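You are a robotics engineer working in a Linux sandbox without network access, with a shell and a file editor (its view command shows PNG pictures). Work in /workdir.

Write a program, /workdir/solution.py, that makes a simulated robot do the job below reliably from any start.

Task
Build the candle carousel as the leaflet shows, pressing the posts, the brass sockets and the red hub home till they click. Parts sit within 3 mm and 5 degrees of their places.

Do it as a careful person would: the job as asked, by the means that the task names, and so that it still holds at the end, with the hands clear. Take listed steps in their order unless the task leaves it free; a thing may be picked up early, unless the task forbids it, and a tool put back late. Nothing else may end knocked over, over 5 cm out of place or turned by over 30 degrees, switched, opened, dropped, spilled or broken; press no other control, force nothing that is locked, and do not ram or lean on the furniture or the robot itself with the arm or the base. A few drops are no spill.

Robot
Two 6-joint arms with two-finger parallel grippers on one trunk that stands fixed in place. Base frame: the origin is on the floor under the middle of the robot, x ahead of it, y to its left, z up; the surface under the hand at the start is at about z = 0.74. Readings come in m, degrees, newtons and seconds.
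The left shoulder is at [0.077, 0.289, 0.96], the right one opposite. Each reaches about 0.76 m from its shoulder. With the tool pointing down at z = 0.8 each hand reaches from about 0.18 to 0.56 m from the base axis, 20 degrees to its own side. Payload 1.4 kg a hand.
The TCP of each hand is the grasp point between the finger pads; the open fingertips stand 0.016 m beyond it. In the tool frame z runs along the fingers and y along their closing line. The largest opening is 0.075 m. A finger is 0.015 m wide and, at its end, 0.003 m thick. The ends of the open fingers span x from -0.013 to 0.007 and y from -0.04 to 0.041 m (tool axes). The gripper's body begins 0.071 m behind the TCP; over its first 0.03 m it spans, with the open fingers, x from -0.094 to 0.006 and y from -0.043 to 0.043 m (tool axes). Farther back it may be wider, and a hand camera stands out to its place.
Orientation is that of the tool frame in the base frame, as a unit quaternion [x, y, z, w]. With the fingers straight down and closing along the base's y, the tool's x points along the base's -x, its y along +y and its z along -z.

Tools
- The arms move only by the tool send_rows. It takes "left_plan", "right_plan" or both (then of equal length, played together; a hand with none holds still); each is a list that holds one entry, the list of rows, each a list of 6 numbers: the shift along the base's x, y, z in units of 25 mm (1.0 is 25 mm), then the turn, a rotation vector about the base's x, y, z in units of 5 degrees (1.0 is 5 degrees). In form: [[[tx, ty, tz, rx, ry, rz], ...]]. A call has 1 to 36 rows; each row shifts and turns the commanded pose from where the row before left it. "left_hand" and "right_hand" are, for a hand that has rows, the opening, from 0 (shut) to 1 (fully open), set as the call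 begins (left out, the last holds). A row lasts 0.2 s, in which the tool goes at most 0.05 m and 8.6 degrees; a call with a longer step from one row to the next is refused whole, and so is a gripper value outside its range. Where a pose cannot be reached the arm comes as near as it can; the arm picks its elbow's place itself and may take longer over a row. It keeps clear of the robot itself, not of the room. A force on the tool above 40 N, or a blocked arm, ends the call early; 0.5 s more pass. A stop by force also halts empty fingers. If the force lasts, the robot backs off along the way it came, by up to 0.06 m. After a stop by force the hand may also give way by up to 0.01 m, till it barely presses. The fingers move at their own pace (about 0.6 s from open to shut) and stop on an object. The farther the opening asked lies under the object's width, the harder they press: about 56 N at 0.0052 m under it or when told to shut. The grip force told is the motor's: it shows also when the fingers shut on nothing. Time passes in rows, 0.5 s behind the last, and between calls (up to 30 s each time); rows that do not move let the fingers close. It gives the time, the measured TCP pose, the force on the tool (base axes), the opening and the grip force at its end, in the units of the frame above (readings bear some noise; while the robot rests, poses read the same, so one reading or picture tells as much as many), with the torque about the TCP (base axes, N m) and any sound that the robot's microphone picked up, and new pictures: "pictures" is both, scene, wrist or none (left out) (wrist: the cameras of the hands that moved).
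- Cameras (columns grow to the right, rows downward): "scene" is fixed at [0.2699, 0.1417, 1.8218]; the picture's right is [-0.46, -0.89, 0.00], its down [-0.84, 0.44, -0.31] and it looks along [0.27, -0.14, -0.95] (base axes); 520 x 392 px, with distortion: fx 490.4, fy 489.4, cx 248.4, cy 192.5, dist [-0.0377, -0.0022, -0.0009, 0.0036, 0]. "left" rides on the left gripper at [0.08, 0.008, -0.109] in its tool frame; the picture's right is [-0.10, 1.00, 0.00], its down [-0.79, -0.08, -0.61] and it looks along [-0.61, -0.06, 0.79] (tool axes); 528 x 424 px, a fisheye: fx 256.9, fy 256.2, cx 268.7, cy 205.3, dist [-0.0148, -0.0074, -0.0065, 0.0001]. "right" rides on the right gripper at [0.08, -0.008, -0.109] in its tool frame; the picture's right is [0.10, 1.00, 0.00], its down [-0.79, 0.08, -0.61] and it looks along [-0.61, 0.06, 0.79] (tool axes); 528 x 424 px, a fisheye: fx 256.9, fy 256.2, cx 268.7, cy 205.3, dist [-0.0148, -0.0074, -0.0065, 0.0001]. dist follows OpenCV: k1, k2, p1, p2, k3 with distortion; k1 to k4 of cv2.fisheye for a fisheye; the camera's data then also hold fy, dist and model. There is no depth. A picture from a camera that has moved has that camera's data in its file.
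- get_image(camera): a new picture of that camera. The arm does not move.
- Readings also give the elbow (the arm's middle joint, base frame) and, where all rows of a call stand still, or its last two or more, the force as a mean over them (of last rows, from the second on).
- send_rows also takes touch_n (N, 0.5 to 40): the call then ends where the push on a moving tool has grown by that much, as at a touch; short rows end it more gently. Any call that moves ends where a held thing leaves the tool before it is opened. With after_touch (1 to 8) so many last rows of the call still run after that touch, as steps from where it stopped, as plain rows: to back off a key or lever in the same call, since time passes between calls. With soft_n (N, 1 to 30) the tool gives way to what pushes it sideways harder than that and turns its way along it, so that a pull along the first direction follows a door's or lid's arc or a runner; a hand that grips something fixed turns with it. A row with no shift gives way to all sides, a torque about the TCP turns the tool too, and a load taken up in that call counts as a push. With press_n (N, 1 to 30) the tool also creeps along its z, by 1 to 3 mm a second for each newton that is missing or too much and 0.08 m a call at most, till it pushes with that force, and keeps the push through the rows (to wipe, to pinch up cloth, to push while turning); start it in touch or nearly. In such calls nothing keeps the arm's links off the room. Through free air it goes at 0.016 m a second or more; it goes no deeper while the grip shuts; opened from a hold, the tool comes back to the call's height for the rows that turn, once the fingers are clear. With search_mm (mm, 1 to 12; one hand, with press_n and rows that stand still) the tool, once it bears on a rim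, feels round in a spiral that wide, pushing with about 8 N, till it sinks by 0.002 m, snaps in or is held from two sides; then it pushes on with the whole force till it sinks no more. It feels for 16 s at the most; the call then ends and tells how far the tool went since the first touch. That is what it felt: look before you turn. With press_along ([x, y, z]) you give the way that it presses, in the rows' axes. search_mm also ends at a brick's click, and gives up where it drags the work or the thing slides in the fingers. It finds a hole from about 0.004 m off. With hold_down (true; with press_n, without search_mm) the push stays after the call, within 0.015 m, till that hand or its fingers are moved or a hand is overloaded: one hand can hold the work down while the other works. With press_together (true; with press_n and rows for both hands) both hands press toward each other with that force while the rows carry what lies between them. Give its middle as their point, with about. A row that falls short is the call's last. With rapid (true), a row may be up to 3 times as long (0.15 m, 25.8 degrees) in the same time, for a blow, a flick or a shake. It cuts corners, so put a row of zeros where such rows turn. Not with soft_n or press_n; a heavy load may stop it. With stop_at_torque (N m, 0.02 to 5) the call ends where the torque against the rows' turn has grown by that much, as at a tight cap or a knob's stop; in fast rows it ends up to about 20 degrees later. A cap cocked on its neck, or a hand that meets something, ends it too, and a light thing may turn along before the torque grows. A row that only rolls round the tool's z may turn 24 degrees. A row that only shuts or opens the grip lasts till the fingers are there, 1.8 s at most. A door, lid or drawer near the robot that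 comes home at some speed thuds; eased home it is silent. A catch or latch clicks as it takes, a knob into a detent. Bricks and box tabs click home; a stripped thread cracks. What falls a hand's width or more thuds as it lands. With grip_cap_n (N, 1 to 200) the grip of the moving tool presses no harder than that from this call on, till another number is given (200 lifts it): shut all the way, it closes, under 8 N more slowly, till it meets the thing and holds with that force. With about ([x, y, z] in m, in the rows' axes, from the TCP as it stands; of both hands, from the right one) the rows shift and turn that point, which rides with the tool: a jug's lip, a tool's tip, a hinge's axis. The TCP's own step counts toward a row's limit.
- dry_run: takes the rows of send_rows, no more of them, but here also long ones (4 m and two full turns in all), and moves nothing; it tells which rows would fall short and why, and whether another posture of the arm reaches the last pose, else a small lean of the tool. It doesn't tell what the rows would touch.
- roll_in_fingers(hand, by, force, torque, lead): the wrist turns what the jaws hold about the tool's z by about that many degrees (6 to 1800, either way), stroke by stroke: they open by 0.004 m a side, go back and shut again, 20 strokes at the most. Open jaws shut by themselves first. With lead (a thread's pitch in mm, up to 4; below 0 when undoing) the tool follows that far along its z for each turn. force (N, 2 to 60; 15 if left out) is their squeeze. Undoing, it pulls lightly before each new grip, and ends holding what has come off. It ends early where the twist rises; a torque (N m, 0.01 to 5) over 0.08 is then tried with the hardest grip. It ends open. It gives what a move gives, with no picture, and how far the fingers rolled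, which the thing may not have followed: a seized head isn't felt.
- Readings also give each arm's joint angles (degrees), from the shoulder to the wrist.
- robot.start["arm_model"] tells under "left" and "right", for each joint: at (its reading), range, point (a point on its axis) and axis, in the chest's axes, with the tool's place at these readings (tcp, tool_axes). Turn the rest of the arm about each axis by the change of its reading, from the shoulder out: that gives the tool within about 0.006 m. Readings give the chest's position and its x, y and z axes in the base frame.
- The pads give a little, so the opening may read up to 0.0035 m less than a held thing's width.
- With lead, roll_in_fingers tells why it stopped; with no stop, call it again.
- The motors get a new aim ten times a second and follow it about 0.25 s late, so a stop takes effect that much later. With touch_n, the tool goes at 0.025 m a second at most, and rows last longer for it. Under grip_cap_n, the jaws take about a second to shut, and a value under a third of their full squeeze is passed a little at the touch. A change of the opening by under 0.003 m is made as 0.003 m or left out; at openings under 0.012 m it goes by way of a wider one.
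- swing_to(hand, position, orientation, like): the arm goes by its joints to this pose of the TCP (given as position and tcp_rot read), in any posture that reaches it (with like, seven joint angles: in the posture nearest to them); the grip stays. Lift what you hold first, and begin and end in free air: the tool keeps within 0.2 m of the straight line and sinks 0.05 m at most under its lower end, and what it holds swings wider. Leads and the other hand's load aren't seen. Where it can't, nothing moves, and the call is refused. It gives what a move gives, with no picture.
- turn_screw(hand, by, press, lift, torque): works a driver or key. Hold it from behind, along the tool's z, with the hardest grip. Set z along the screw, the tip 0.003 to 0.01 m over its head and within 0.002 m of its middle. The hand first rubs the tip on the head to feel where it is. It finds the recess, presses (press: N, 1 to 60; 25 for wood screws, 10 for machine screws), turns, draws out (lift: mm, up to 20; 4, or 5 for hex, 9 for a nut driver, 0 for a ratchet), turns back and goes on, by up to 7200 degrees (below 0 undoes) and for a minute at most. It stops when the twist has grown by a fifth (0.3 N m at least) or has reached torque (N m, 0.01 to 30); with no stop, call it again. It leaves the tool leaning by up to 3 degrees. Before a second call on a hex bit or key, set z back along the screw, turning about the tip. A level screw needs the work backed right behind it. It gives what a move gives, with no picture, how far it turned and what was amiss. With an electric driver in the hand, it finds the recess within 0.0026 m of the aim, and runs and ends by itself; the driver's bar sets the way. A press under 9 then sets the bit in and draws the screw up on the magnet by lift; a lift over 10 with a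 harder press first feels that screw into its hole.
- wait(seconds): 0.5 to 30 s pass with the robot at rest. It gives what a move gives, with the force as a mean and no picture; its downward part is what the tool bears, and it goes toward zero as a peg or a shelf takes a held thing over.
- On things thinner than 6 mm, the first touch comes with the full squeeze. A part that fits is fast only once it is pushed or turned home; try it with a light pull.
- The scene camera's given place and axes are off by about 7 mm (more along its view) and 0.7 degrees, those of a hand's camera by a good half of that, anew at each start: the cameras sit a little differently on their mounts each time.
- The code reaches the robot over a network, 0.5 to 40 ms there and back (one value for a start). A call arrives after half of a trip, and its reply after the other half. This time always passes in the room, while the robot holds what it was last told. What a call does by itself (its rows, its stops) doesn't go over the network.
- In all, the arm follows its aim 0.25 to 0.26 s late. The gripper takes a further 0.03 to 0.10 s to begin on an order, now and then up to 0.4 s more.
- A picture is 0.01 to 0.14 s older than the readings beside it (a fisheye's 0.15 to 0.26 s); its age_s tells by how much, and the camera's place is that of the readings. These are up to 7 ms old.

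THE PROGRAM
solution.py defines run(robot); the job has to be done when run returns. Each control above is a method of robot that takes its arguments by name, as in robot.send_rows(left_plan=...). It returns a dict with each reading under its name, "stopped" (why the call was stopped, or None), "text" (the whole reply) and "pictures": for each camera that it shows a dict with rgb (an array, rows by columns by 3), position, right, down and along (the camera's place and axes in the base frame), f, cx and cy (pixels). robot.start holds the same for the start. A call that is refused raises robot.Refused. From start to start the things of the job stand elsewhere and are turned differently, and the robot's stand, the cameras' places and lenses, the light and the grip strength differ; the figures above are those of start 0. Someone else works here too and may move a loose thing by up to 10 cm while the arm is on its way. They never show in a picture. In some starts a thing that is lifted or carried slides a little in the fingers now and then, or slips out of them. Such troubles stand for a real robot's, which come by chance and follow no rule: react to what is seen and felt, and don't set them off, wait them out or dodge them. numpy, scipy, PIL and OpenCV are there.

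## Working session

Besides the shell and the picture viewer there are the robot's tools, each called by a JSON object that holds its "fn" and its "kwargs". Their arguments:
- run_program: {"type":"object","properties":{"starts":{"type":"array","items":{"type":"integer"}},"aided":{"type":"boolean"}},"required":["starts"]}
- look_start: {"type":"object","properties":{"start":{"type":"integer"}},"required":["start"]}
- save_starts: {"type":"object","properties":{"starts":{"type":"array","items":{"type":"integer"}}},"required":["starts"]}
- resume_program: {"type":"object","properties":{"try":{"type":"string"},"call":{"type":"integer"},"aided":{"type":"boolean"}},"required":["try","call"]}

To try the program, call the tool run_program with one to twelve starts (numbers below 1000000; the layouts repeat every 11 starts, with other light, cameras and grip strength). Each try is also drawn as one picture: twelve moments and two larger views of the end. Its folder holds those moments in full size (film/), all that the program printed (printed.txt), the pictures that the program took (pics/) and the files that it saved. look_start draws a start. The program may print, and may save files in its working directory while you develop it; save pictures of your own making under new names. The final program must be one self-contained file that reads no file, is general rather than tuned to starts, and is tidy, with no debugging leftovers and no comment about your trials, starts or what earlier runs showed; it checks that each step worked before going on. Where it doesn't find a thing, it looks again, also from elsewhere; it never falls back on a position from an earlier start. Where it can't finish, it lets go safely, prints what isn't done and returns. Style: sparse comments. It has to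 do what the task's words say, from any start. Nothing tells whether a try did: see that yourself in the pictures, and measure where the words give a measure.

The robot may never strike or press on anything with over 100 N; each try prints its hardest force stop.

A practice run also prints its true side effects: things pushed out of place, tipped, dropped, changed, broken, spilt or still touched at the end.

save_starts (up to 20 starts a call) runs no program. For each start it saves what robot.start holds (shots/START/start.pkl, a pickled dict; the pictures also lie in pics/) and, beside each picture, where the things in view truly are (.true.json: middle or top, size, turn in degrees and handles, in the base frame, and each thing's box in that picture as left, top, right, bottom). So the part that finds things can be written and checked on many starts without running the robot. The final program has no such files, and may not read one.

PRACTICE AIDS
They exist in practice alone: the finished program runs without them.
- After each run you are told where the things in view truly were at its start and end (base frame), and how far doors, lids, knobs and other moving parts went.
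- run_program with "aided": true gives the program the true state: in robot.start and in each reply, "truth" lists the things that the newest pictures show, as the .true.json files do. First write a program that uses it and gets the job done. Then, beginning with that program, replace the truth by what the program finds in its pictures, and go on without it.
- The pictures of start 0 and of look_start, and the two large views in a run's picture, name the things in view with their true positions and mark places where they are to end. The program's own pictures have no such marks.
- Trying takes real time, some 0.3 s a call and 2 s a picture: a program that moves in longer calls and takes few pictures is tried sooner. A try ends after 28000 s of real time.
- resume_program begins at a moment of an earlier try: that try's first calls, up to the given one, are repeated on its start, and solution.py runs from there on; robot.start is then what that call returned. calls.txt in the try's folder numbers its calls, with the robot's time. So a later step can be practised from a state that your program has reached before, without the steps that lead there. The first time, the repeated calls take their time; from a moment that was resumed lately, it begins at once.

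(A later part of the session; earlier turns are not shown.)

```bash
cd /workdir; wc -l src/*.py dev/wrap.py; cat src/10_geom.py src/20_parts.py
```

```text
   218 src/10_geom.py
    64 src/20_parts.py
   230 src/30_world.py
   318 src/40_see.py
   363 src/50_arm.py
   294 src/60_bench.py
   417 src/70_job.py
   309 src/80_run.py
    80 dev/wrap.py
  2293 total
"""Builds the candle carousel.

A Kalman filter holds the arms' errors, the cameras' mounts and the pose of every part; it is
updated by matching the parts' outlines to the pictures. One arm works while the other watches.
"""
import re
from contextlib import contextmanager, suppress
from itertools import product

import cv2
import numpy as np
from scipy.sparse.csgraph import dijkstra
from scipy.spatial import ConvexHull
from scipy.spatial.transform import Rotation

MM = 0.001
DEG = np.pi / 180
TABLE = 0.74
UP = np.array([0.0, 0.0, 1.0])
RANDOM = np.random.default_rng(0)
norm = np.linalg.norm


# ---------------------------------------------------------------- poses

def pose(position=(0, 0, 0), turn=(0, 0, 0)):
    T = np.zeros(np.shape(turn)[:-1] + (4, 4))
    T[..., :3, :3] = Rotation.from_rotvec(turn).as_matrix()
    T[..., :3, 3], T[..., 3, 3] = position, 1
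    return T


def place(x=0.0, y=0.0, z=0.0, yaw=0.0):
    """A pose from millimetres and degrees."""
    return pose(np.array([x, y, z]) * MM, UP * yaw * DEG)


def inverse(T):
    return np.linalg.inv(T)


def apply(T, points):
    return points @ np.swapaxes(T[..., :3, :3], -1, -2) + (T[..., None, :3, 3] if T.ndim > 2 else T[:3, 3])


def shifted(T, shift):
    T = T.copy()
    T[..., :3, 3] += shift
    return T


def turn_between(A, B):
    """The rotation vector, in base axes, that takes pose A to pose B."""
    return Rotation.from_matrix(B[..., :3, :3] @ np.swapaxes(A[..., :3, :3], -1, -2)).as_rotvec()


def adjoint(T):
    R = T[:3, :3]
    return np.block([[R, np.cross(T[:3, 3], R.T).T], [np.zeros((3, 3)), R]])


def unit(v):
    return v / (norm(v, axis=-1, keepdims=True) + 1e-12)


def heading(v):
    return np.arctan2(v[1], v[0])


def wrap(angle, period=2 * np.pi):
    return (angle + period / 2) % period - period / 2


def ramp(x, low, high):
    return np.clip((x - low) / (high - low), 0, 1)


def spread(mm_xy, mm_z, deg_tilt, deg_yaw):
    return np.array([mm_xy * MM, mm_xy * MM, mm_z * MM, deg_tilt * DEG, deg_tilt * DEG, deg_yaw * DEG])


# ---------------------------------------------------------------- solids

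class Solid:
    """Mesh edges (ends and the two face normals) for outlines, and balls for clearance."""
    hides = True

    def finish(self, colour, edges, balls):
        self.colour = colour
        self.a, self.b, self.n0, self.n1 = (np.array(e, float) for e in zip(*edges))
        self.balls = np.array(balls, float).reshape(-1, 4)
        ends = np.vstack([self.a, self.b])
        self.low, self.high = ends.min(0), ends.max(0)
        self.middle, self.size = (self.low + self.high) / 2, norm(self.high - self.low) / 2

    def outline(self, eye):
        view = eye - self.a
        return ((view * self.n0).sum(1) > 0) != ((view * self.n1).sum(1) > 0)


class Lathe(Solid):
    """A body of revolution about z; the profile lists (radius, height) in mm from the bottom up."""

    def __init__(self, colour, profile, at=(0, 0)):
        profile = np.array(profile, float) * MM
        self.at = np.array([*at, 0.0]) * MM
        self.r, self.z = profile[:, 0], profile[:, 1] + 1e-7 * np.arange(len(profile))
        self.radius = self.r.max()
        sides = int(np.clip(self.radius / MM * 1.5, 24, 120))
        step = 2 * np.pi / sides
        closed = np.vstack([[0, profile[0, 1] - 1e-9], profile, [0, profile[-1, 1] + 1e-9]])
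        along = unit(np.diff(closed, axis=0))
        normals = np.c_[along[:, 1], -along[:, 0]]

        def swept(rz, angle):
            return np.array([rz[0] * np.cos(angle), rz[0] * np.sin(angle), rz[1]])

        edges = []
        for t in np.arange(sides) * step:
            for i, p in enumerate(profile):
                before, after = normals[i], normals[i + 1]
                if p[0] > 0 and before[0] * after[1] > before[1] * after[0]:
                    edges.append((swept(p, t) + self.at, swept(p, t + step) + self.at,
                                  swept(before, t + step / 2), swept(after, t + step / 2)))
                if i + 1 < len(profile):
                    edges.append((swept(p, t) + self.at, swept(profile[i + 1], t) + self.at,
                                  swept(after, t - step / 2), swept(after, t + step / 2)))
        if self.radius < 15 * MM:
            heights = np.linspace(self.z[0], self.z[-1], int((self.z[-1] - self.z[0]) / (5 * MM)) + 2)
            balls = [[*self.at[:2], z, min(np.interp(z, self.z, self.r), z - self.z[0], self.z[-1] - z)]
                     for z in heights]
        else:
            angles = np.arange(0, 2 * np.pi, 8 * MM / self.radius)
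            balls = [[*(swept((self.radius, self.z[-1]), t) + self.at), 0] for t in angles]
        self.finish(colour, edges, balls)

    def distance(self, points):
        p = points - self.at
        side = np.hypot(p[..., 0], p[..., 1]) - self.radius
        end = np.maximum(self.z[0] - p[..., 2], p[..., 2] - self.z[-1])
        return np.hypot(np.maximum(side, 0), np.maximum(end, 0)) + np.minimum(np.maximum(side, end), 0)

    def hit(self, eye, rays, margin):
        """How far along each ray the solid begins."""
        with np.errstate(divide='ignore', invalid='ignore'):
            t0, t1 = (self.low - margin - eye) / rays, (self.high + margin - eye) / rays
        near, far = np.maximum(np.minimum(t0, t1).max(1), 0), np.maximum(t0, t1).min(1)
        depth = np.full(len(rays), np.inf)
        k = np.flatnonzero(near < far)
        t = near[k, None] + (far - near)[k, None] * np.linspace(0.002, 0.998, 24)
        p = eye - self.at + rays[k, None] * t[..., None]
        inside = np.hypot(p[..., 0], p[..., 1]) < np.interp(p[..., 2], self.z, self.r) + margin
        depth[k] = np.where(inside, t, np.inf).min(1)
        return depth


class Block(Solid):
    """The convex hull of corners given in mm."""

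    def __init__(self, colour, corners):
        hull = ConvexHull(np.array(corners, float) * MM)
        self.planes = np.unique(hull.equations.round(7), axis=0)
        edges, balls = [], []
        for i, face in enumerate(hull.simplices):
            for k, j in enumerate(hull.neighbors[i]):
                n0, n1 = hull.equations[i, :3], hull.equations[j, :3]
                if j > i and n0 @ n1 < 0.99999:
                    a, b = hull.points[np.delete(face, k)]
                    edges.append((a, b, n0, n1))
                    balls += list(np.linspace(a, b, int(norm(b - a) / (9 * MM)) + 2))
        balls = np.array(balls)
        balls = balls[np.unique(np.round(balls / (4 * MM)), axis=0, return_index=True)[1]]
        self.finish(colour, edges, np.c_[balls, np.zeros(len(balls))])

    def distance(self, points):
        faces = (points @ self.planes[:, :3].T + self.planes[:, 3]).max(-1)
        box = norm(np.maximum(np.maximum(self.low - points, points - self.high), 0), axis=-1)
        return np.where(faces > 0, np.maximum(faces, box), faces)

    def hit(self, eye, rays, margin):
        rate = rays @ self.planes[:, :3].T + 1e-12
        t = (margin - self.planes[:, :3] @ eye - self.planes[:, 3]) / rate
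        near, far = np.where(rate < 0, t, 0).max(1), np.where(rate > 0, t, np.inf).min(1)
        return np.where(near < far, near, np.inf)


class Hole(Solid):
    """The dark mouth of a hole in a level face."""
    hides = False

    def __init__(self, at, radius, sides=20):
        angles = at[3] * DEG + (np.arange(sides + 1) + 0.5) * 2 * np.pi / sides
        out = np.c_[np.cos(angles), np.sin(angles), 0 * angles]
        rim = (np.array(at[:3]) + out * radius / np.cos(np.pi / sides)) * MM
        out = (out[1:] + out[:-1]) * 1e-3
        self.finish('hole', list(zip(rim[:-1], rim[1:], out + UP, out - UP)), [])

    def outline(self, eye):
        return unit(eye - self.a)[:, 2] > 0.2


def box(colour, xs, ys, zs, corner=0.0, bevel=0.0):
    """A box with its upright edges rounded by `corner` and its level edges cut by `bevel`."""
    angles = np.array([0, 30, 60, 90]) * DEG if corner else [0]
    levels = {(zs[0], bevel), (zs[0] + bevel, 0), (zs[1] - bevel, 0), (zs[1], bevel)}
    return Block(colour, [(x + sx * ((corner - cut) * np.cos(t) - corner), y + sy * ((corner - cut) * np.sin(t) - corner), z)
                          for x, sx in zip(xs, (-1, 1)) for y, sy in zip(ys, (-1, 1))
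                          for z, cut in sorted(levels) for t in angles])


def disc(colour, radius, height, bevel):
    return Lathe(colour, [(radius - bevel, 0), (radius, bevel), (radius, height - bevel), (radius - bevel, height)])


def polar(radius, angle, z):
    return radius * np.cos(angle * DEG), radius * np.sin(angle * DEG), z, angle


# ---------------------------------------------------------------- the kit, in mm

BASE_TOP = 22
POST_HOLES = [(0, 78, BASE_TOP, 0), (0, -78, BASE_TOP, 0)]
SOCKET_HOLES = [polar(90, a, BASE_TOP + 0.4) for a in (0, 125, -125)]
TREE_HOLES = [polar(37.1, a, 10.4) for a in (0, 120, 240)]
VANE_HOLES = [polar(19, a, 24) for a in range(0, 360, 60)]
TRAY_PLACES = {'post': [(26, y, 20) for y in (50, 100)], 'candle': [(26, y, 6.4) for y in (0, -50, -100)],
               'tree': [(-26, y, 20) for y in (125, 75, 25)], 'socket': [(-26, y, 20) for y in (-25, -75, -125)]}
RACK_PLACES = [(0, 45 * (i - 2.5), 26.2) for i in range(6)]


def vane_solids():
    c, s = np.cos(35 * DEG), np.sin(35 * DEG)
    blade = [(x, side * w * c - t * s, 6 + side * w * s + t * c)
             for x, w in ((36, 9), (87, 21.7), (96.5, 18.7), (101.5, 8)) for side in (-1, 1) for t in (-1.4, 1.4)]
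    return [box('wood', (-4.2, 42.2), (-5, 5), (0, 12)), Block('wood', blade), box('wood', (-4, 4), (-4, 4), (-17, 0))]


def kit_shapes():
    """Each part's origin lies on its axis, where it comes to rest on the part beneath it."""
    return {
        'base': [disc('wood', 112, BASE_TOP, 0.5), Lathe('brass', [(8.8, BASE_TOP), (8.8, 25.8)]),
                 *[Hole(h, 5.25) for h in POST_HOLES], *[Hole(h, 4.1) for h in SOCKET_HOLES]],
        'pin': [Lathe(None, [(2.5, 0), (2.5, 20), (0.8, 24)])],
        'tray': [box('wood', (-46, 46), (-145, 145), (0, 20), 4.5, 0.6)],
        'rack': [box('wood', (-48.5, 9.5), (-135, 135), (0, 26), 4.5, 0.8)],
        'post': [Lathe('wood', [(3.6, -13.3), (4.85, -11.8), (4.85, 0)]),
                 Lathe('wood', [(9.3, 0), (9.3, 12), (7.3, 15.2), (9.5, 22), (7.45, 30.3), (7.45, 121), (8.2, 122.6),
                                (8.2, 130.8)]),
                 Lathe('wood', [(3.85, 130.8), (3.85, 143.3), (2, 147)])],
        'turntable': [Lathe('rim', [(51.5, 0), (52, 0.5), (52, 6)]), Lathe('white', [(52, 10), (52, 10.4)]),
                      Lathe('wood', [(9.8, 10.4), (9.8, 30.2), (6.9, 34.2)]),
                      Lathe('wood', [(3.5, 34.2), (3.5, 166.5), (1.4, 169.6)]), *[Hole(h, 4.4) for h in TREE_HOLES]],
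        'tree': [Lathe('wood', [(2.9, -7.5), (4, -6.3), (4, 0), (6.35, 0), (6.35, 6.3)]),
                 Lathe('green', [(11.7, 6.3), (11.7, 15.1), (7.5, 20.9), (9.2, 22.7), (9.2, 30), (5.5, 36),
                                 (6.8, 37.7), (6.8, 42.1), (0.3, 54.5)])],
        'bar': [box('red', (-13, 13), (-94.5, 94.5), (0, 12), 6, 1), Hole((0, 0, 12, 0), 5),
                *[Hole((0, y, 12, 0), 4.4) for y in (-78, 78)]],
        'socket': [Lathe('brass', [(2.8, -10.6), (3.75, -9.3), (3.75, 0)]),
                   Lathe('brass', [(13.5, 0), (13.5, 3.8), (10.25, 3.8), (10.25, 19.3)])],
        'candle': [Lathe('red', [(6.9, 0), (6.9, 61.1), (2, 68.4)]), Lathe(None, [(0.7, 68), (0.7, 71)])],
        'hub': [disc('red', 29, 24, 0.8), *[Hole(h, 4.4, 4) for h in VANE_HOLES]],
        'vane': vane_solids(),
    }


# Slices of a finger: z, x of its far edge, y of its inner and outer face.
FINGER = [(16, -8, 0, 3), (-3, -20, 0, 6.5), (-25, -37, 1, 12), (-42, -54, 2, 17), (-62, -94, 3, 24), (-71, -94, 3, 24)]


def finger_solids(side):
    return [Block(None, [(x, side * y, z) for z, far, *ys in FINGER[i:j] for x in (far, 7) for y in ys])
            for i, j in ((0, 2), (1, 4), (3, 6))]


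def hand_solids(camera):
    x, y, z = camera / MM
    return [box(None, (-94, 6), (-43, 43), (-101, -71)), Lathe(None, [(32, -190), (32, -101)], (-44, 0)),
            Block(None, [(x + a, y + b, z + c) for a, c in ((-11, -8), (11, 8), (25, -10), (3, -26)) for b in (-13, 13)]),
            Block(None, [(a, b + y * (a > 0), c + d) for a, c in ((-14, -135), (x + 8, z - 10))
                         for b in (-8, 8) for d in (-8, 8)])]
```

```bash
cd /workdir; cat src/30_world.py src/40_see.py
```

```text
# ---------------------------------------------------------------- what is known

class World:
    """The filter's state: small corrections to nominal poses and joint readings."""

    def __init__(self):
        self.x, self.P = np.zeros(0), np.zeros((0, 0))
        self.bodies, self.focus = [], np.zeros(3)

    def add(self, sd):
        first = len(self.x)
        self.x = np.r_[self.x, np.zeros(len(sd))]
        self.P = np.pad(self.P, (0, len(sd)))
        k = np.arange(first, len(self.x))
        self.P[k, k] = np.square(sd)
        return k

    def save(self):
        return self.x.copy(), self.P.copy(), [(b, b.parent, b.nominal, b.known) for b in self.bodies]

    def restore(self, saved):
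        self.x, self.P = saved[0].copy(), saved[1].copy()
        for body, *state in saved[2]:
            body.parent, body.nominal, body.known = state


class Body:
    """A rigid thing, posed relative to its parent."""

    def __init__(self, world, kind, solids=(), parent=None, nominal=np.eye(4), sd=None):
        self.world, self.kind, self.solids, self.parent, self.nominal = world, kind, solids, parent, nominal
        self.k = None if sd is None else world.add(sd)
        self.known = True
        world.bodies.append(self)

    def local(self):
        if self.k is None:
            return self.nominal
        x = self.world.x[self.k]
        return self.nominal @ pose(x[:3], x[3:])

    def pose(self):
        return self.local() if self.parent is None else self.parent.pose() @ self.local()

    def jacobian(self):
        """The twist, about the base origin, for a change of the state."""
        J = np.zeros((6, len(self.world.x))) if self.parent is None else self.parent.jacobian()
        if self.k is not None:
            J[:, self.k] += adjoint(self.pose())
        return J

    def put(self, parent, nominal, sd, about=None):
        """Starts afresh at this pose."""
        self.parent, self.nominal, self.known = parent, nominal, True
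        self.world.x[self.k] = 0
        self.world.P[self.k] = self.world.P[:, self.k] = 0
        self.loosen(sd, about)

    def loosen(self, sd, about=None):
        """Adds doubt, given in base axes or in the frame `about` on the body."""
        T = self.pose()
        A = adjoint(inverse(T) @ pose(T[:3, 3]) if about is None else about) * sd
        self.world.P[np.ix_(self.k, self.k)] += A @ A.T

    def corners(self):
        return np.vstack([np.vstack([s.a, s.b]) for s in self.solids])

    def rides_on(self, other):
        return self is other or self.parent is not None and self.parent.rides_on(other)

    def group(self):
        return [b for b in self.world.bodies if b.rides_on(self) and b.solids]

    def present(self):
        return self.known and (self.parent is None or self.parent.present())


class Chain:
    """An arm's kinematics; every method also takes a stack of postures."""
    JOINTS = [0, 1, 3, 4, 5, 6]

    def __init__(self, model, chest):
        self.at = np.array(model['at'])[self.JOINTS] * DEG
        self.low, self.high = np.array(model['range'])[self.JOINTS].T * DEG
        self.points = np.array(model['point'])[self.JOINTS] + chest
        self.axes = unit(np.array(model['axis'])[self.JOINTS])
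        self.tool = pose(np.array(model['tcp']) + chest, Rotation.from_matrix(np.transpose(model['tool_axes'])).as_rotvec())
        self.twists = np.zeros((6, 4, 4))
        self.twists[:, :3, :3] = np.cross(np.eye(3), self.axes[:, None])
        self.twists[:, :3, 3] = np.cross(self.points, self.axes)

    def forward(self, q):
        """The tool's pose, and a point on and the direction of each joint's axis."""
        angle = (q - self.at)[..., None, None]
        T = np.eye(4) + np.sin(angle) * self.twists + (1 - np.cos(angle)) * (self.twists @ self.twists)
        for j in range(1, 6):
            T[..., j, :, :] = T[..., j - 1, :, :] @ T[..., j, :, :]
        R = T[..., :3, :3]
        points = (R @ self.points[..., None])[..., 0] + T[..., :3, 3]
        return T[..., 5, :, :] @ self.tool, points, (R @ self.axes[..., None])[..., 0]

    def jacobian(self, q, point=None):
        T, points, axes = self.forward(q)
        point = T[..., None, :3, 3] if point is None else point
        return np.swapaxes(np.concatenate([np.cross(axes, point - points), axes], -1), -1, -2)

    def solve(self, target, q, rounds=25):
        q = np.array(np.broadcast_to(q, target.shape[:-2] + (6,)))
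        for _ in range(rounds):
            T, J = self.forward(q)[0], self.jacobian(q)
            error = np.concatenate([target[..., :3, 3] - T[..., :3, 3], turn_between(T, target)], -1)
            if np.abs(error).max() < 1e-6:
                break
            Jt = np.swapaxes(J, -1, -2)
            step = np.linalg.solve(Jt @ J + 1e-5 * np.eye(6), Jt @ error[..., None])[..., 0]
            q = np.clip(q + step / np.maximum(np.abs(step).max(-1, keepdims=True) / 0.4, 1), self.low, self.high)
        return q, np.abs(error).max(-1) < 1e-4

    def weight(self, q):
        """A rough gravity torque at each joint."""
        T, points, axes = self.forward(q)
        hand = T[..., :3, 3] + T[..., :3, :3] @ [-0.04, 0, -0.1]
        middles = np.concatenate([(points[..., 1:5, :] + points[..., 2:, :]) / 2, hand[..., None, :]], -2)
        carried = np.triu(np.ones((6, 6)))[:, 1:] * [1.4, 1.0, 0.45, 0.35, 0.8]
        moment = carried @ middles - carried.sum(1)[:, None] * points
        return (axes * np.cross(moment, -9.81 * UP)).sum(-1)


class Hand(Body):
    """Where an arm's hand truly is: the joint readings plus offsets, sag and backlash."""
    SAG = np.array([0, 0.05, 0.05, 0.25, 0.5, 0]) * DEG
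    LASH = np.array([0.1, 0, 0, 0.02, 0.06, 0.05]) * DEG
    SCATTER = np.array([0.14, 0.07, 0.06, 0.09, 0.13, 0.12]) * DEG
    MEMORY = np.array([0.3, 3, 3, 3, 1.5, 1.5]) * DEG

    def __init__(self, world, side, start):
        self.side = side
        self.chain = Chain(start['arm_model'][side], np.array(start['chest position']))
        self.offsets = world.add(np.array([1.2, 0.8, 0.8, 2, 2, 2]) * DEG)
        self.sags = world.add(np.array([0, 0.04, 0.05, 0.15, 0.3, 0.2]) * DEG)
        self.scatter = world.add(self.SCATTER)
        self.q, self.play = self.joints(start), np.zeros(6)
        self.cached = None, None
        mount = inverse(self.chain.forward(self.q)[0]) @ camera_pose(start['pictures'][side])
        super().__init__(world, 'hand', hand_solids(mount[:3, 3]))
        self.camera = Body(world, 'camera', (), self, mount, spread(3, 3, 0.4, 0.4))
        self.fingers = [Body(world, 'finger', finger_solids(s), self) for s in (-1, 1)]
        self.read(start)

    def joints(self, reply):
        """The joint readings, refined by the finer reading of the tool's position."""
        q = np.array(reply[self.side + '_joint angles'])[Chain.JOINTS] * DEG
        J = self.chain.jacobian(q)[:3]
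        error = np.array(reply[self.side + '_position']) - self.chain.forward(q)[0][:3, 3]
        return q + J.T @ np.linalg.solve(J @ J.T + 0.004 * np.eye(3), error)

    def read(self, reply):
        q = self.joints(reply)
        change = q - self.q
        self.q, self.play = q, np.clip(self.play + change, -self.LASH, self.LASH)
        keep = np.exp(-(np.abs(change) + 0.05 * np.abs(change).max()) / self.MEMORY)
        world, k = self.world, self.scatter
        world.x[k] *= keep
        world.P[k] *= keep[:, None]
        world.P[:, k] *= keep
        world.P[k, k] += (1 - keep ** 2) * self.SCATTER ** 2
        self.width = reply[self.side + '_width']
        for finger, s in zip(self.fingers, (-1, 1)):
            finger.nominal = pose((0, s * self.width / 2, 0))

    def error(self, q):
        """True minus read joint angles in posture q, apart from backlash and scatter."""
        x = self.world.x
        return x[self.offsets] + (self.SAG + x[self.sags]) * self.chain.weight(q)

    def true_joints(self):
        return self.q + self.error(self.q) + self.world.x[self.scatter] - self.play

    def local(self):
        key = self.q.tobytes() + self.world.x[self.offsets[0]:self.scatter[-1] + 1].tobytes()
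        if key != self.cached[0]:
            q = self.true_joints()
            self.cached = key, (self.chain.forward(q)[0], self.chain.jacobian(q, np.zeros(3)), self.chain.weight(self.q))
        return self.cached[1][0]

    def jacobian(self):
        self.local()
        _, twists, weight = self.cached[1]
        J = np.zeros((6, len(self.world.x)))
        J[:, self.offsets] = J[:, self.scatter] = twists
        J[:, self.sags] = twists * weight
        return J

    def links(self, q):
        """Balls around the arm from the wrist up to the shoulder."""
        p = self.chain.forward(q)[1]
        balls = [(p[..., 4, :], 0.038), ((p[..., 4, :] + p[..., 3, :]) / 2, 0.04)]
        balls += [(p[..., j, :] + (p[..., j - 1, :] - p[..., j, :]) * t, 0.05) for j in (3, 2) for t in np.arange(5) / 5]
        return np.stack([b for b, _ in balls], -2), np.array([r for _, r in balls])


@contextmanager
def left_out(*bodies):
    """Reckons as if these bodies were not there."""
    known = [body.known for body in bodies]
    for body in bodies:
        body.known = False
    try:
        yield
    finally:
        for body, was in zip(bodies, known):
            body.known = was


@contextmanager
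def supposed(body, parent, nominal):
    """Reckons as if a body stood there."""
    saved = body.world.save()
    body.put(parent, nominal, np.zeros(6))
    try:
        yield
    finally:
        body.world.restore(saved)


def camera_pose(picture):
    axes = np.c_[picture['right'], picture['down'], picture['along']]
    return pose(picture['position'], Rotation.from_matrix(axes).as_rotvec())


# ---------------------------------------------------------------- seeing

def lookup(image, uv):
    flat = np.ascontiguousarray(uv.reshape(-1, uv.shape[-2], 2), np.float32)
    found = cv2.remap(image, flat, None, cv2.INTER_LINEAR, borderMode=cv2.BORDER_REPLICATE)
    return found.reshape(uv.shape[:-1] + image.shape[2:])


class Shot:
    """A picture, its colour maps, and the matching of known shapes against it."""

    def __init__(self, camera, picture):
        self.camera, self.world, self.lens = camera, camera.world, picture
        self.height, self.width = picture['rgb'].shape[:2]
        rgb = cv2.GaussianBlur(picture['rgb'].astype(np.float32), (0, 0), 0.6)
        if not hasattr(camera, 'balance'):
            camera.balance = self.white_balance(rgb)
        rgb *= camera.balance
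        logs = np.log(rgb + 15)
        grey = rgb.mean(2)
        bleached = 1 + 1.5 * ramp(grey, 170, 235)
        a, b = (logs[..., 0] - logs[..., 1]) * bleached, (logs[..., 1] - logs[..., 2]) * bleached
        closed = cv2.morphologyEx(rgb[..., 0], cv2.MORPH_CLOSE, np.ones((25, 25), np.uint8))
        self.maps = {
            'wood': ramp(a + b, 0.06, 0.25) * ramp(b - 0.45 * a, -0.06, 0.03) * ramp(a, -0.08, -0.01) * ramp(grey, 15, 40),
            'brass': ramp(a + b, 0.35, 0.8) * ramp(b - 0.6 * a, -0.05, 0.1),
            'red': ramp(a - 1.6 * np.maximum(b, 0), 0.04, 0.22),
            'green': ramp(-a, 0.1, 0.25) * ramp(b, -0.05, 0.05),
            'white': ramp(rgb.min(2), 90, 150) * ramp(np.abs(a + b) / bleached, 0.35, 0.2),
            'hole': ramp(1 - rgb[..., 0] / (closed + 1), 0.12, 0.5),
        }
        for name in ('wood', 'brass'):
            self.maps[name] = np.maximum(self.maps[name], 0.7 * ramp(picture['rgb'].min(2).astype(np.float32), 215, 240))
        self.maps['rim'] = self.maps['wood']
        self.dark = ramp(rgb.max(2), 45, 20)
        self.tones = np.dstack([grey, 1.2 * (rgb[..., 0] - rgb[..., 1]), 1.2 * (rgb[..., 1] - rgb[..., 2])])

    def white_balance(self, rgb):
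        """Gains that give the bare table top its usual bluish grey."""
        x, y = np.meshgrid(np.linspace(0.25, 0.6, 40), np.linspace(-0.5, 0.35, 80))
        uv, seen = self.project(np.c_[x.ravel(), y.ravel(), np.full(x.size, TABLE)])
        colours = lookup(rgb, uv)[seen]
        colours = colours[(np.ptp(colours, axis=1) < 0.4 * colours.max(1)) & (abs(colours.mean(1) - 100) < 45)]
        if len(colours) < 100:
            return np.ones(3, np.float32)
        gains = np.array([0.93, 1, 1.08]) / np.median(colours / colours[:, 1:2], axis=0)
        return np.clip(gains ** 0.8, 0.85, 1.18).astype(np.float32)

    def project(self, points, T=None):
        """Pixels of base-frame points, and which of them fall within the picture."""
        return project(self.lens, apply(inverse(self.camera.pose() if T is None else T), points))

    def outline(self, bodies, spacing=3.0):
        """Samples along the visible outlines: where each lies and how it moves with the state."""
        T = self.camera.pose()
        eye, rows = T[:3, 3], []
        for index, body in enumerate(bodies):
            B = body.pose()
            local_eye = apply(inverse(B), eye)
            for solid in body.solids:
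                k = solid.outline(local_eye)
                if solid.colour is None or not k.any():
                    continue
                a, b, out = apply(B, solid.a[k]), apply(B, solid.b[k]), (solid.n0[k] + solid.n1[k]) @ B[:3, :3].T
                lengths = norm(unit(a - eye) - unit(b - eye), axis=1) * self.lens['f']
                step = np.clip(lengths.sum() / 120, spacing * (0.6 if solid.colour == 'hole' else 1), 3 * spacing)
                lengths /= np.where(norm((a + b) / 2 - self.world.focus, axis=1) < 0.016, 0.4 * spacing, step)
                ends = np.cumsum(lengths)
                at = np.arange(0.5, ends[-1])
                e = np.searchsorted(ends, at)
                points = b[e] + (a[e] - b[e]) * ((ends[e] - at) / lengths[e])[:, None]
                across = unit(np.cross(b[e] - a[e], points - eye))
                across *= np.sign((across * out[e]).sum(1))[:, None]
                rows.append((points, across, unit(b[e] - a[e]), np.full(len(at), index), np.full(len(at), solid.colour)))
        if not rows:
            return None
        points, across, along, owner, colour = (np.concatenate(r) for r in zip(*rows))
        uv, seen = self.project(points, T)
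        hidden, behind = trace(self.world, self.camera, eye, points + across * 0.7 * MM)
        k = seen & ~hidden
        if k.sum() < 6:
            return None
        points, across, along, owner, colour, uv = points[k], across[k], along[k], owner[k], colour[k], uv[k]
        rate = np.stack([self.project(points + d, T)[0] - uv for d in np.eye(3) * 1e-5], -1) / 1e-5
        tangent = unit((rate @ along[..., None])[..., 0])
        normal = tangent[:, ::-1] * [1, -1]
        normal *= np.sign((normal * (rate @ across[..., None])[..., 0]).sum(1))[:, None]
        per_twist = np.concatenate([rate, np.cross(points[:, None], rate)], -1)
        camera = self.camera.jacobian()
        J = np.zeros((len(uv), 2, len(self.world.x)))
        for index, body in enumerate(bodies):
            J[owner == index] = per_twist[owner == index] @ (body.jacobian() - camera)
        return dict(points=points, uv=uv, normal=normal, J=J, owner=owner, colour=colour, plain=behind[k] == colour)

    def colour_at(self, colour, uv):
        """For each sample (the last axis but one of uv), how well its own colour shows there."""
        found = np.zeros(uv.shape[:-1], np.float32)
        for name in np.unique(colour):
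            found[..., colour == name] = lookup(self.maps[name], uv[..., colour == name, :])
        return found

    def search(self, o, L):
        """Tries many states that the filter deems possible; gives the one whose outlines fit the colours best."""
        k = np.flatnonzero(~o['plain'])
        k = k[::len(k) // 250 + 1]
        if len(k) < 6:
            return np.zeros(L.shape[1])
        moves = (o['J'][k] @ L).reshape(2 * len(k), -1)
        squares, V = np.linalg.eigh(moves.T @ moves / len(k))
        n = min(int((squares > 0.6).sum()), 9)
        if n == 0:
            return np.zeros(L.shape[1])
        V, reach = V[:, -n:].T, np.sqrt(squares[-1])
        moves = V @ moves.T
        uv, normal, colour = o['uv'][k], o['normal'][k], o['colour'][k]
        mean, shape = np.zeros(n), np.eye(n) * 1.4
        for count, gap in ((1500, 0.5), (500, 0.3), (400, 0.15), (300, 0.1), (300, 0.0)):
            y = mean + RANDOM.standard_normal((count, n)) @ shape.T * RANDOM.uniform(0.3, 1.2, (count, 1))
            at = uv + (y @ moves).reshape(count, -1, 2)
            gap = np.clip(gap * reach, 1.2, 6)
            inside = self.colour_at(colour, at - normal * min(gap, 2.5))
            outside = self.colour_at(colour, at + normal * gap)
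            score = (inside * (1.2 - outside)).mean(1) * 40 - 0.5 * (y ** 2).sum(1)
            best = y[np.argsort(-score)[:20]]
            mean = best[:5].mean(0)
            shape = np.linalg.cholesky((best - mean).T @ (best - mean) / 12 + 0.1 * shape @ shape.T)
        return best[0] @ V

    def edges(self, o):
        """Candidate edges along each sample's normal: their offsets in pixels and their merits."""
        s = np.arange(-8, 8.1, 0.5)
        line = o['uv'] + o['normal'] * s[:, None, None]
        tangent = o['normal'][:, ::-1] * [0.7, -0.7]
        tones = (lookup(self.tones, line + tangent) + lookup(self.tones, line - tangent)) / 2
        own = self.colour_at(o['colour'], line)
        step = norm(tones[2:] - tones[:-2], axis=2)
        low, middle, high = step[3:-5], step[4:-4], step[5:-3]
        offsets = s[5:-5, None] + 0.25 * (high - low) / np.maximum(2 * middle - low - high, 1e-6)
        inside, outside = np.maximum(own[1:-9], own[2:-8]), np.minimum(own[9:-1], own[10:])
        inside = np.maximum(inside, 0.5 * lookup(self.dark, line[1:-9]))
        strength = ramp(middle / (tones[5:-5, :, 0] + 40), 0.015, 0.12)
        merit = strength * (0.1 + 0.9 * inside) * np.where(o['plain'], 0.4, 1 - 0.75 * outside)
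        darker = tones[3:-7, :, 0] < tones[7:-3, :, 0]
        merit *= (middle >= low) & (middle > high) & (darker | (o['colour'] != 'hole'))
        return np.where(merit > 0, offsets, 0), merit

    def match(self, bodies):
        """Fits the bodies' outlines and updates the filter. Gives (share found, samples) for each body."""
        world = self.world
        prior = world.x.copy()
        values, vectors = np.linalg.eigh(world.P)
        L = vectors[:, values > 1e-14] * np.sqrt(values[values > 1e-14])
        o = self.outline(bodies)
        if o is None:
            return [(0.0, 0)] * len(bodies)
        y = self.search(o, L)
        for widths in ((2.0, 1.5, 1.2), (1.2, 0.9, 0.8, 0.8)):
            world.x = prior + L @ y
            o = self.outline(bodies)
            if o is None:
                world.x = prior
                return [(0.0, 0)] * len(bodies)
            offsets, merit = self.edges(o)
            H = (o['normal'][:, None] @ o['J'])[:, 0] @ L
            # Blur and shading swell and shift each outline by a fraction of a pixel.
            swell = 0.4 * (o['colour'][:, None] == np.unique(o['colour']))
            owners = o['owner'][:, None] == np.arange(len(bodies))
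            H = np.hstack([H, swell, 0.2 * owners * o['normal'][:, :1], 0.2 * owners * o['normal'][:, 1:]])
            z = start = np.r_[y, np.zeros(H.shape[1] - len(y))]
            for width in widths:
                near = merit * np.exp(-0.5 * ((offsets - H @ (z - start)) / width) ** 2)
                weight = near.sum(0) / (near.sum(0) + 0.08)
                seen = (near * offsets).sum(0) / (near.sum(0) + 1e-12)
                A = np.eye(len(z)) + H.T @ (H * weight[:, None])
                z = np.linalg.solve(A, H.T @ (weight * (seen + H @ start)))
            y = z[:L.shape[1]]
        world.x = prior + L @ y
        world.P = L @ np.linalg.inv(A)[:len(y), :len(y)] @ L.T
        self.surprise = norm(y)
        inner = o['uv'] - o['normal'] * np.array([1.5, 3])[:, None, None]
        good = weight * (0.3 + 0.7 * ramp(self.colour_at(o['colour'], inner).max(0), 0.1, 0.5))
        shaded = lookup(self.dark, inner).min(0) * (o['colour'] != 'hole')
        counts = (np.where(o['plain'], 0.3, 1) * (1 - 0.9 * shaded))[:, None] * owners
        self.last = o, weight, seen, H @ (z - start)
        return list(zip(good @ counts / (counts.sum(0) + 1e-9), counts.sum(0)))

    def candidates(self, body, resting, region, yaws):
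        """Likely poses of a body that rests on a level face, by the footprints of its colours."""
        cell, half = 3 * MM, 60
        x, y = np.meshgrid(np.arange(region[0] - 0.16, region[1] + 0.16, cell),
                           np.arange(region[2] - 0.16, region[3] + 0.16, cell))
        layers = {}
        for part in body.group():
            T = resting @ inverse(body.pose()) @ part.pose()
            for solid in part.solids:
                if solid.colour not in (None, 'hole'):
                    corners = apply(T, np.vstack([solid.a, solid.b]))
                    hull = cv2.convexHull((corners[:, :2] / cell * 16).astype(np.int32))
                    colour = solid.colour.replace('rim', 'wood' if T[2, 2] < 0.9 else 'white')
                    footprint, heights = layers.setdefault(colour, (np.zeros((2 * half + 1,) * 2, np.uint8), []))
                    cv2.fillConvexPoly(footprint, hull + 16 * half, 1, shift=4)
                    heights.append((corners[:, 2].mean(), cv2.contourArea(hull) + 1))
        scores, total = np.zeros((len(yaws),) + x.shape, np.float32), 0
        with left_out(body):
            floor = ground(self.world, np.c_[x.ravel(), y.ravel(), np.zeros(x.size)])
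            for colour, (footprint, heights) in layers.items():
                heights, areas = np.transpose(heights)
                shown = self.evidence(colour, (floor + UP * (heights @ areas / areas.sum())).reshape(x.shape + (3,)))
                away = cv2.distanceTransform(1 - footprint, cv2.DIST_L2, 3)
                ring = (away > 2) & (away < 7)
                kernel = (footprint / footprint.sum() - ring / ring.sum()).astype(np.float32)
                share = footprint.sum() ** 0.3
                total += share
                for i, yaw in enumerate(yaws):
                    turned = cv2.warpAffine(kernel, cv2.getRotationMatrix2D((half, half), -yaw, 1), kernel.shape)
                    scores[i] += share * cv2.filter2D(shown, -1, turned, borderType=cv2.BORDER_CONSTANT)
        best = scores.max(0) * ((x > region[0]) & (x < region[1]) & (y > region[2]) & (y < region[3]))
        found = []
        for _ in range(3):
            i, j = np.unravel_index(best.argmax(), best.shape)
            here = scores[:, max(i - 1, 0):i + 2, max(j - 1, 0):j + 2].max((1, 2)) / total * (best[i, j] > 0)
            while here.max() > max(0.7 * best[i, j] / total, 0.1):
                yaw = yaws[here.argmax()] * DEG
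                found.append((here.max(), pose(floor[i * x.shape[1] + j], UP * yaw) @ resting))
                here[np.abs(wrap(np.array(yaws) * DEG - yaw)) < 40 * DEG] = 0
            best[np.hypot(x - x[i, j], y - y[i, j]) < 0.025] = 0
        return found

    def evidence(self, colour, grid):
        """How much the picture speaks for an unknown thing of this colour at each point of a grid."""
        uv, seen = self.project(grid)
        hidden, behind = (a.reshape(seen.shape) for a in
                          trace(self.world, self.camera, self.camera.pose()[:3, 3], grid.reshape(-1, 3)))
        tones = np.clip(lookup(self.tones, uv) + [0, 60, 60], 0, 255).astype(np.uint8)
        usual = cv2.medianBlur(tones, 21).astype(np.float32)
        odd = ramp(norm(tones - usual, axis=2) / (usual[..., 0] + 40), 0.04, 0.22)
        shown = lookup(self.maps[colour], uv)
        alike = (behind == colour) | (behind == 'wood') & (colour == 'brass')
        return (np.where(alike, odd * (0.5 + 0.5 * shown) - 0.25, shown - 0.4) * (seen & ~hidden)).astype(np.float32)

    def best_turn(self, body, period):
        """The turn about a body's axis that best explains its holes and riders, and its score."""
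        spots = np.array([(0, 0, 0), (2, 0, 0), (-2, 0, 0), (0, 2, 0), (0, -2, 0)]) * MM
        to_body, marks, colours = inverse(body.pose()), [], []
        riders = [b for b in body.group() if b.parent is body and b.known]
        for part, solid in [(body, s) for s in body.solids if s.colour == 'hole'] + [(b, b.solids[1]) for b in riders if b.kind in ('tree', 'vane')]:
            middle = apply(to_body @ part.pose(), solid.middle)
            if part is not body or all(norm(b.local()[:2, 3] - middle[:2]) > 5 * MM for b in riders):
                marks += list(middle + spots)
                colours += [solid.colour] * len(spots)
        turns = np.arange(-period // 2, period // 2)
        points = np.concatenate([apply(body.pose() @ place(yaw=t), np.array(marks)) for t in turns])
        uv, seen = self.project(points)
        seen &= ~trace(self.world, self.camera, self.camera.pose()[:3, 3], points, robot_only=True)[0]
        shown = self.colour_at(np.array(colours), uv.reshape(len(turns), -1, 2))
        scores = np.where(seen.reshape(shown.shape), shown, 0.15).mean(1)
        best = (scores - 0.0004 * np.abs(turns)).argmax()
        return turns[best], scores[best]


def project(lens, points):
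    x, y, z = np.moveaxis(points, -1, 0)
    k = lens['dist']
    if lens['model'] == 'fisheye':
        radius = np.hypot(x, y) + 1e-12
        angle = np.arctan2(radius, z)
        t = np.minimum(angle, 1.3) ** 2
        scale = angle * (1 + t * (k[0] + t * (k[1] + t * (k[2] + t * k[3])))) / radius
        u, v, seen = x * scale, y * scale, angle < 1.02
    else:
        x, y = x / np.maximum(z, 0.01), y / np.maximum(z, 0.01)
        t = np.minimum(x * x + y * y, 1)
        scale = 1 + t * (k[0] + t * (k[1] + t * k[4]))
        u, v = x * scale + 2 * k[2] * x * y + k[3] * (t + 2 * x * x), y * scale + k[2] * (t + 2 * y * y) + 2 * k[3] * x * y
        seen = z > 0
    u, v = u * lens['f'] + lens['cx'], v * lens['fy'] + lens['cy']
    height, width = lens['rgb'].shape[:2]
    return np.stack([u, v], -1), seen & (u > 4) & (v > 4) & (u < width - 5) & (v < height - 5)


def ground(world, points):
    """The points under these on the table top, or on the flat things that stand on it."""
    points = points * [1, 1, 0] + UP * TABLE
    for body in world.bodies:
        if body.kind in ('tray', 'rack', 'base', 'turntable') and body.present() and body.pose()[2, 2] > 0.99:
            T, solid = body.pose(), body.solids[body.kind == 'turntable']
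            top = apply(T, UP * solid.high[2])[2]
            over = solid.distance(apply(inverse(T), points) * [1, 1, 0] + UP * solid.middle[2]) < 0
            points[over, 2] = np.maximum(points[over, 2], top)
    return points


def trace(world, camera, eye, points, robot_only=False):
    """Which points are hidden from the eye, and the colour that lies behind each."""
    distances = norm(points - eye, axis=1)
    rays = (points - eye) / distances[:, None]
    first, behind = np.full(len(points), np.inf), np.full(len(points), '', 'U8')
    for body in world.bodies:
        robot = body.kind in ('hand', 'finger')
        if not body.solids or not body.present() or robot_only and not robot:
            continue
        T = body.pose()
        local_eye, local_rays = (eye - T[:3, 3]) @ T[:3, :3], rays @ T[:3, :3]
        for solid in body.solids[:2] if body is camera.parent else body.solids:
            to_middle = solid.middle - local_eye
            k = np.flatnonzero(np.maximum(local_rays @ to_middle, 0) ** 2 > to_middle @ to_middle - (solid.size + 3 * MM) ** 2 - 1e-9)
            if solid.hides and len(k):
                depth = solid.hit(local_eye, local_rays[k], 1.5 * MM if robot else 0)
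                nearer = depth < first[k]
                first[k[nearer]], behind[k[nearer]] = depth[nearer], solid.colour or ''
        if body.kind == 'hand' and body is not camera.parent:
            middles, radii = body.links(body.true_joints())
            along = rays @ (middles - eye).T
            inside = (along > 0) & (norm(middles - eye, axis=1) ** 2 - along ** 2 < radii ** 2)
            first = np.minimum(first, np.where(inside, along, np.inf).min(1))
    return first < distances - 2.5 * MM, behind
```

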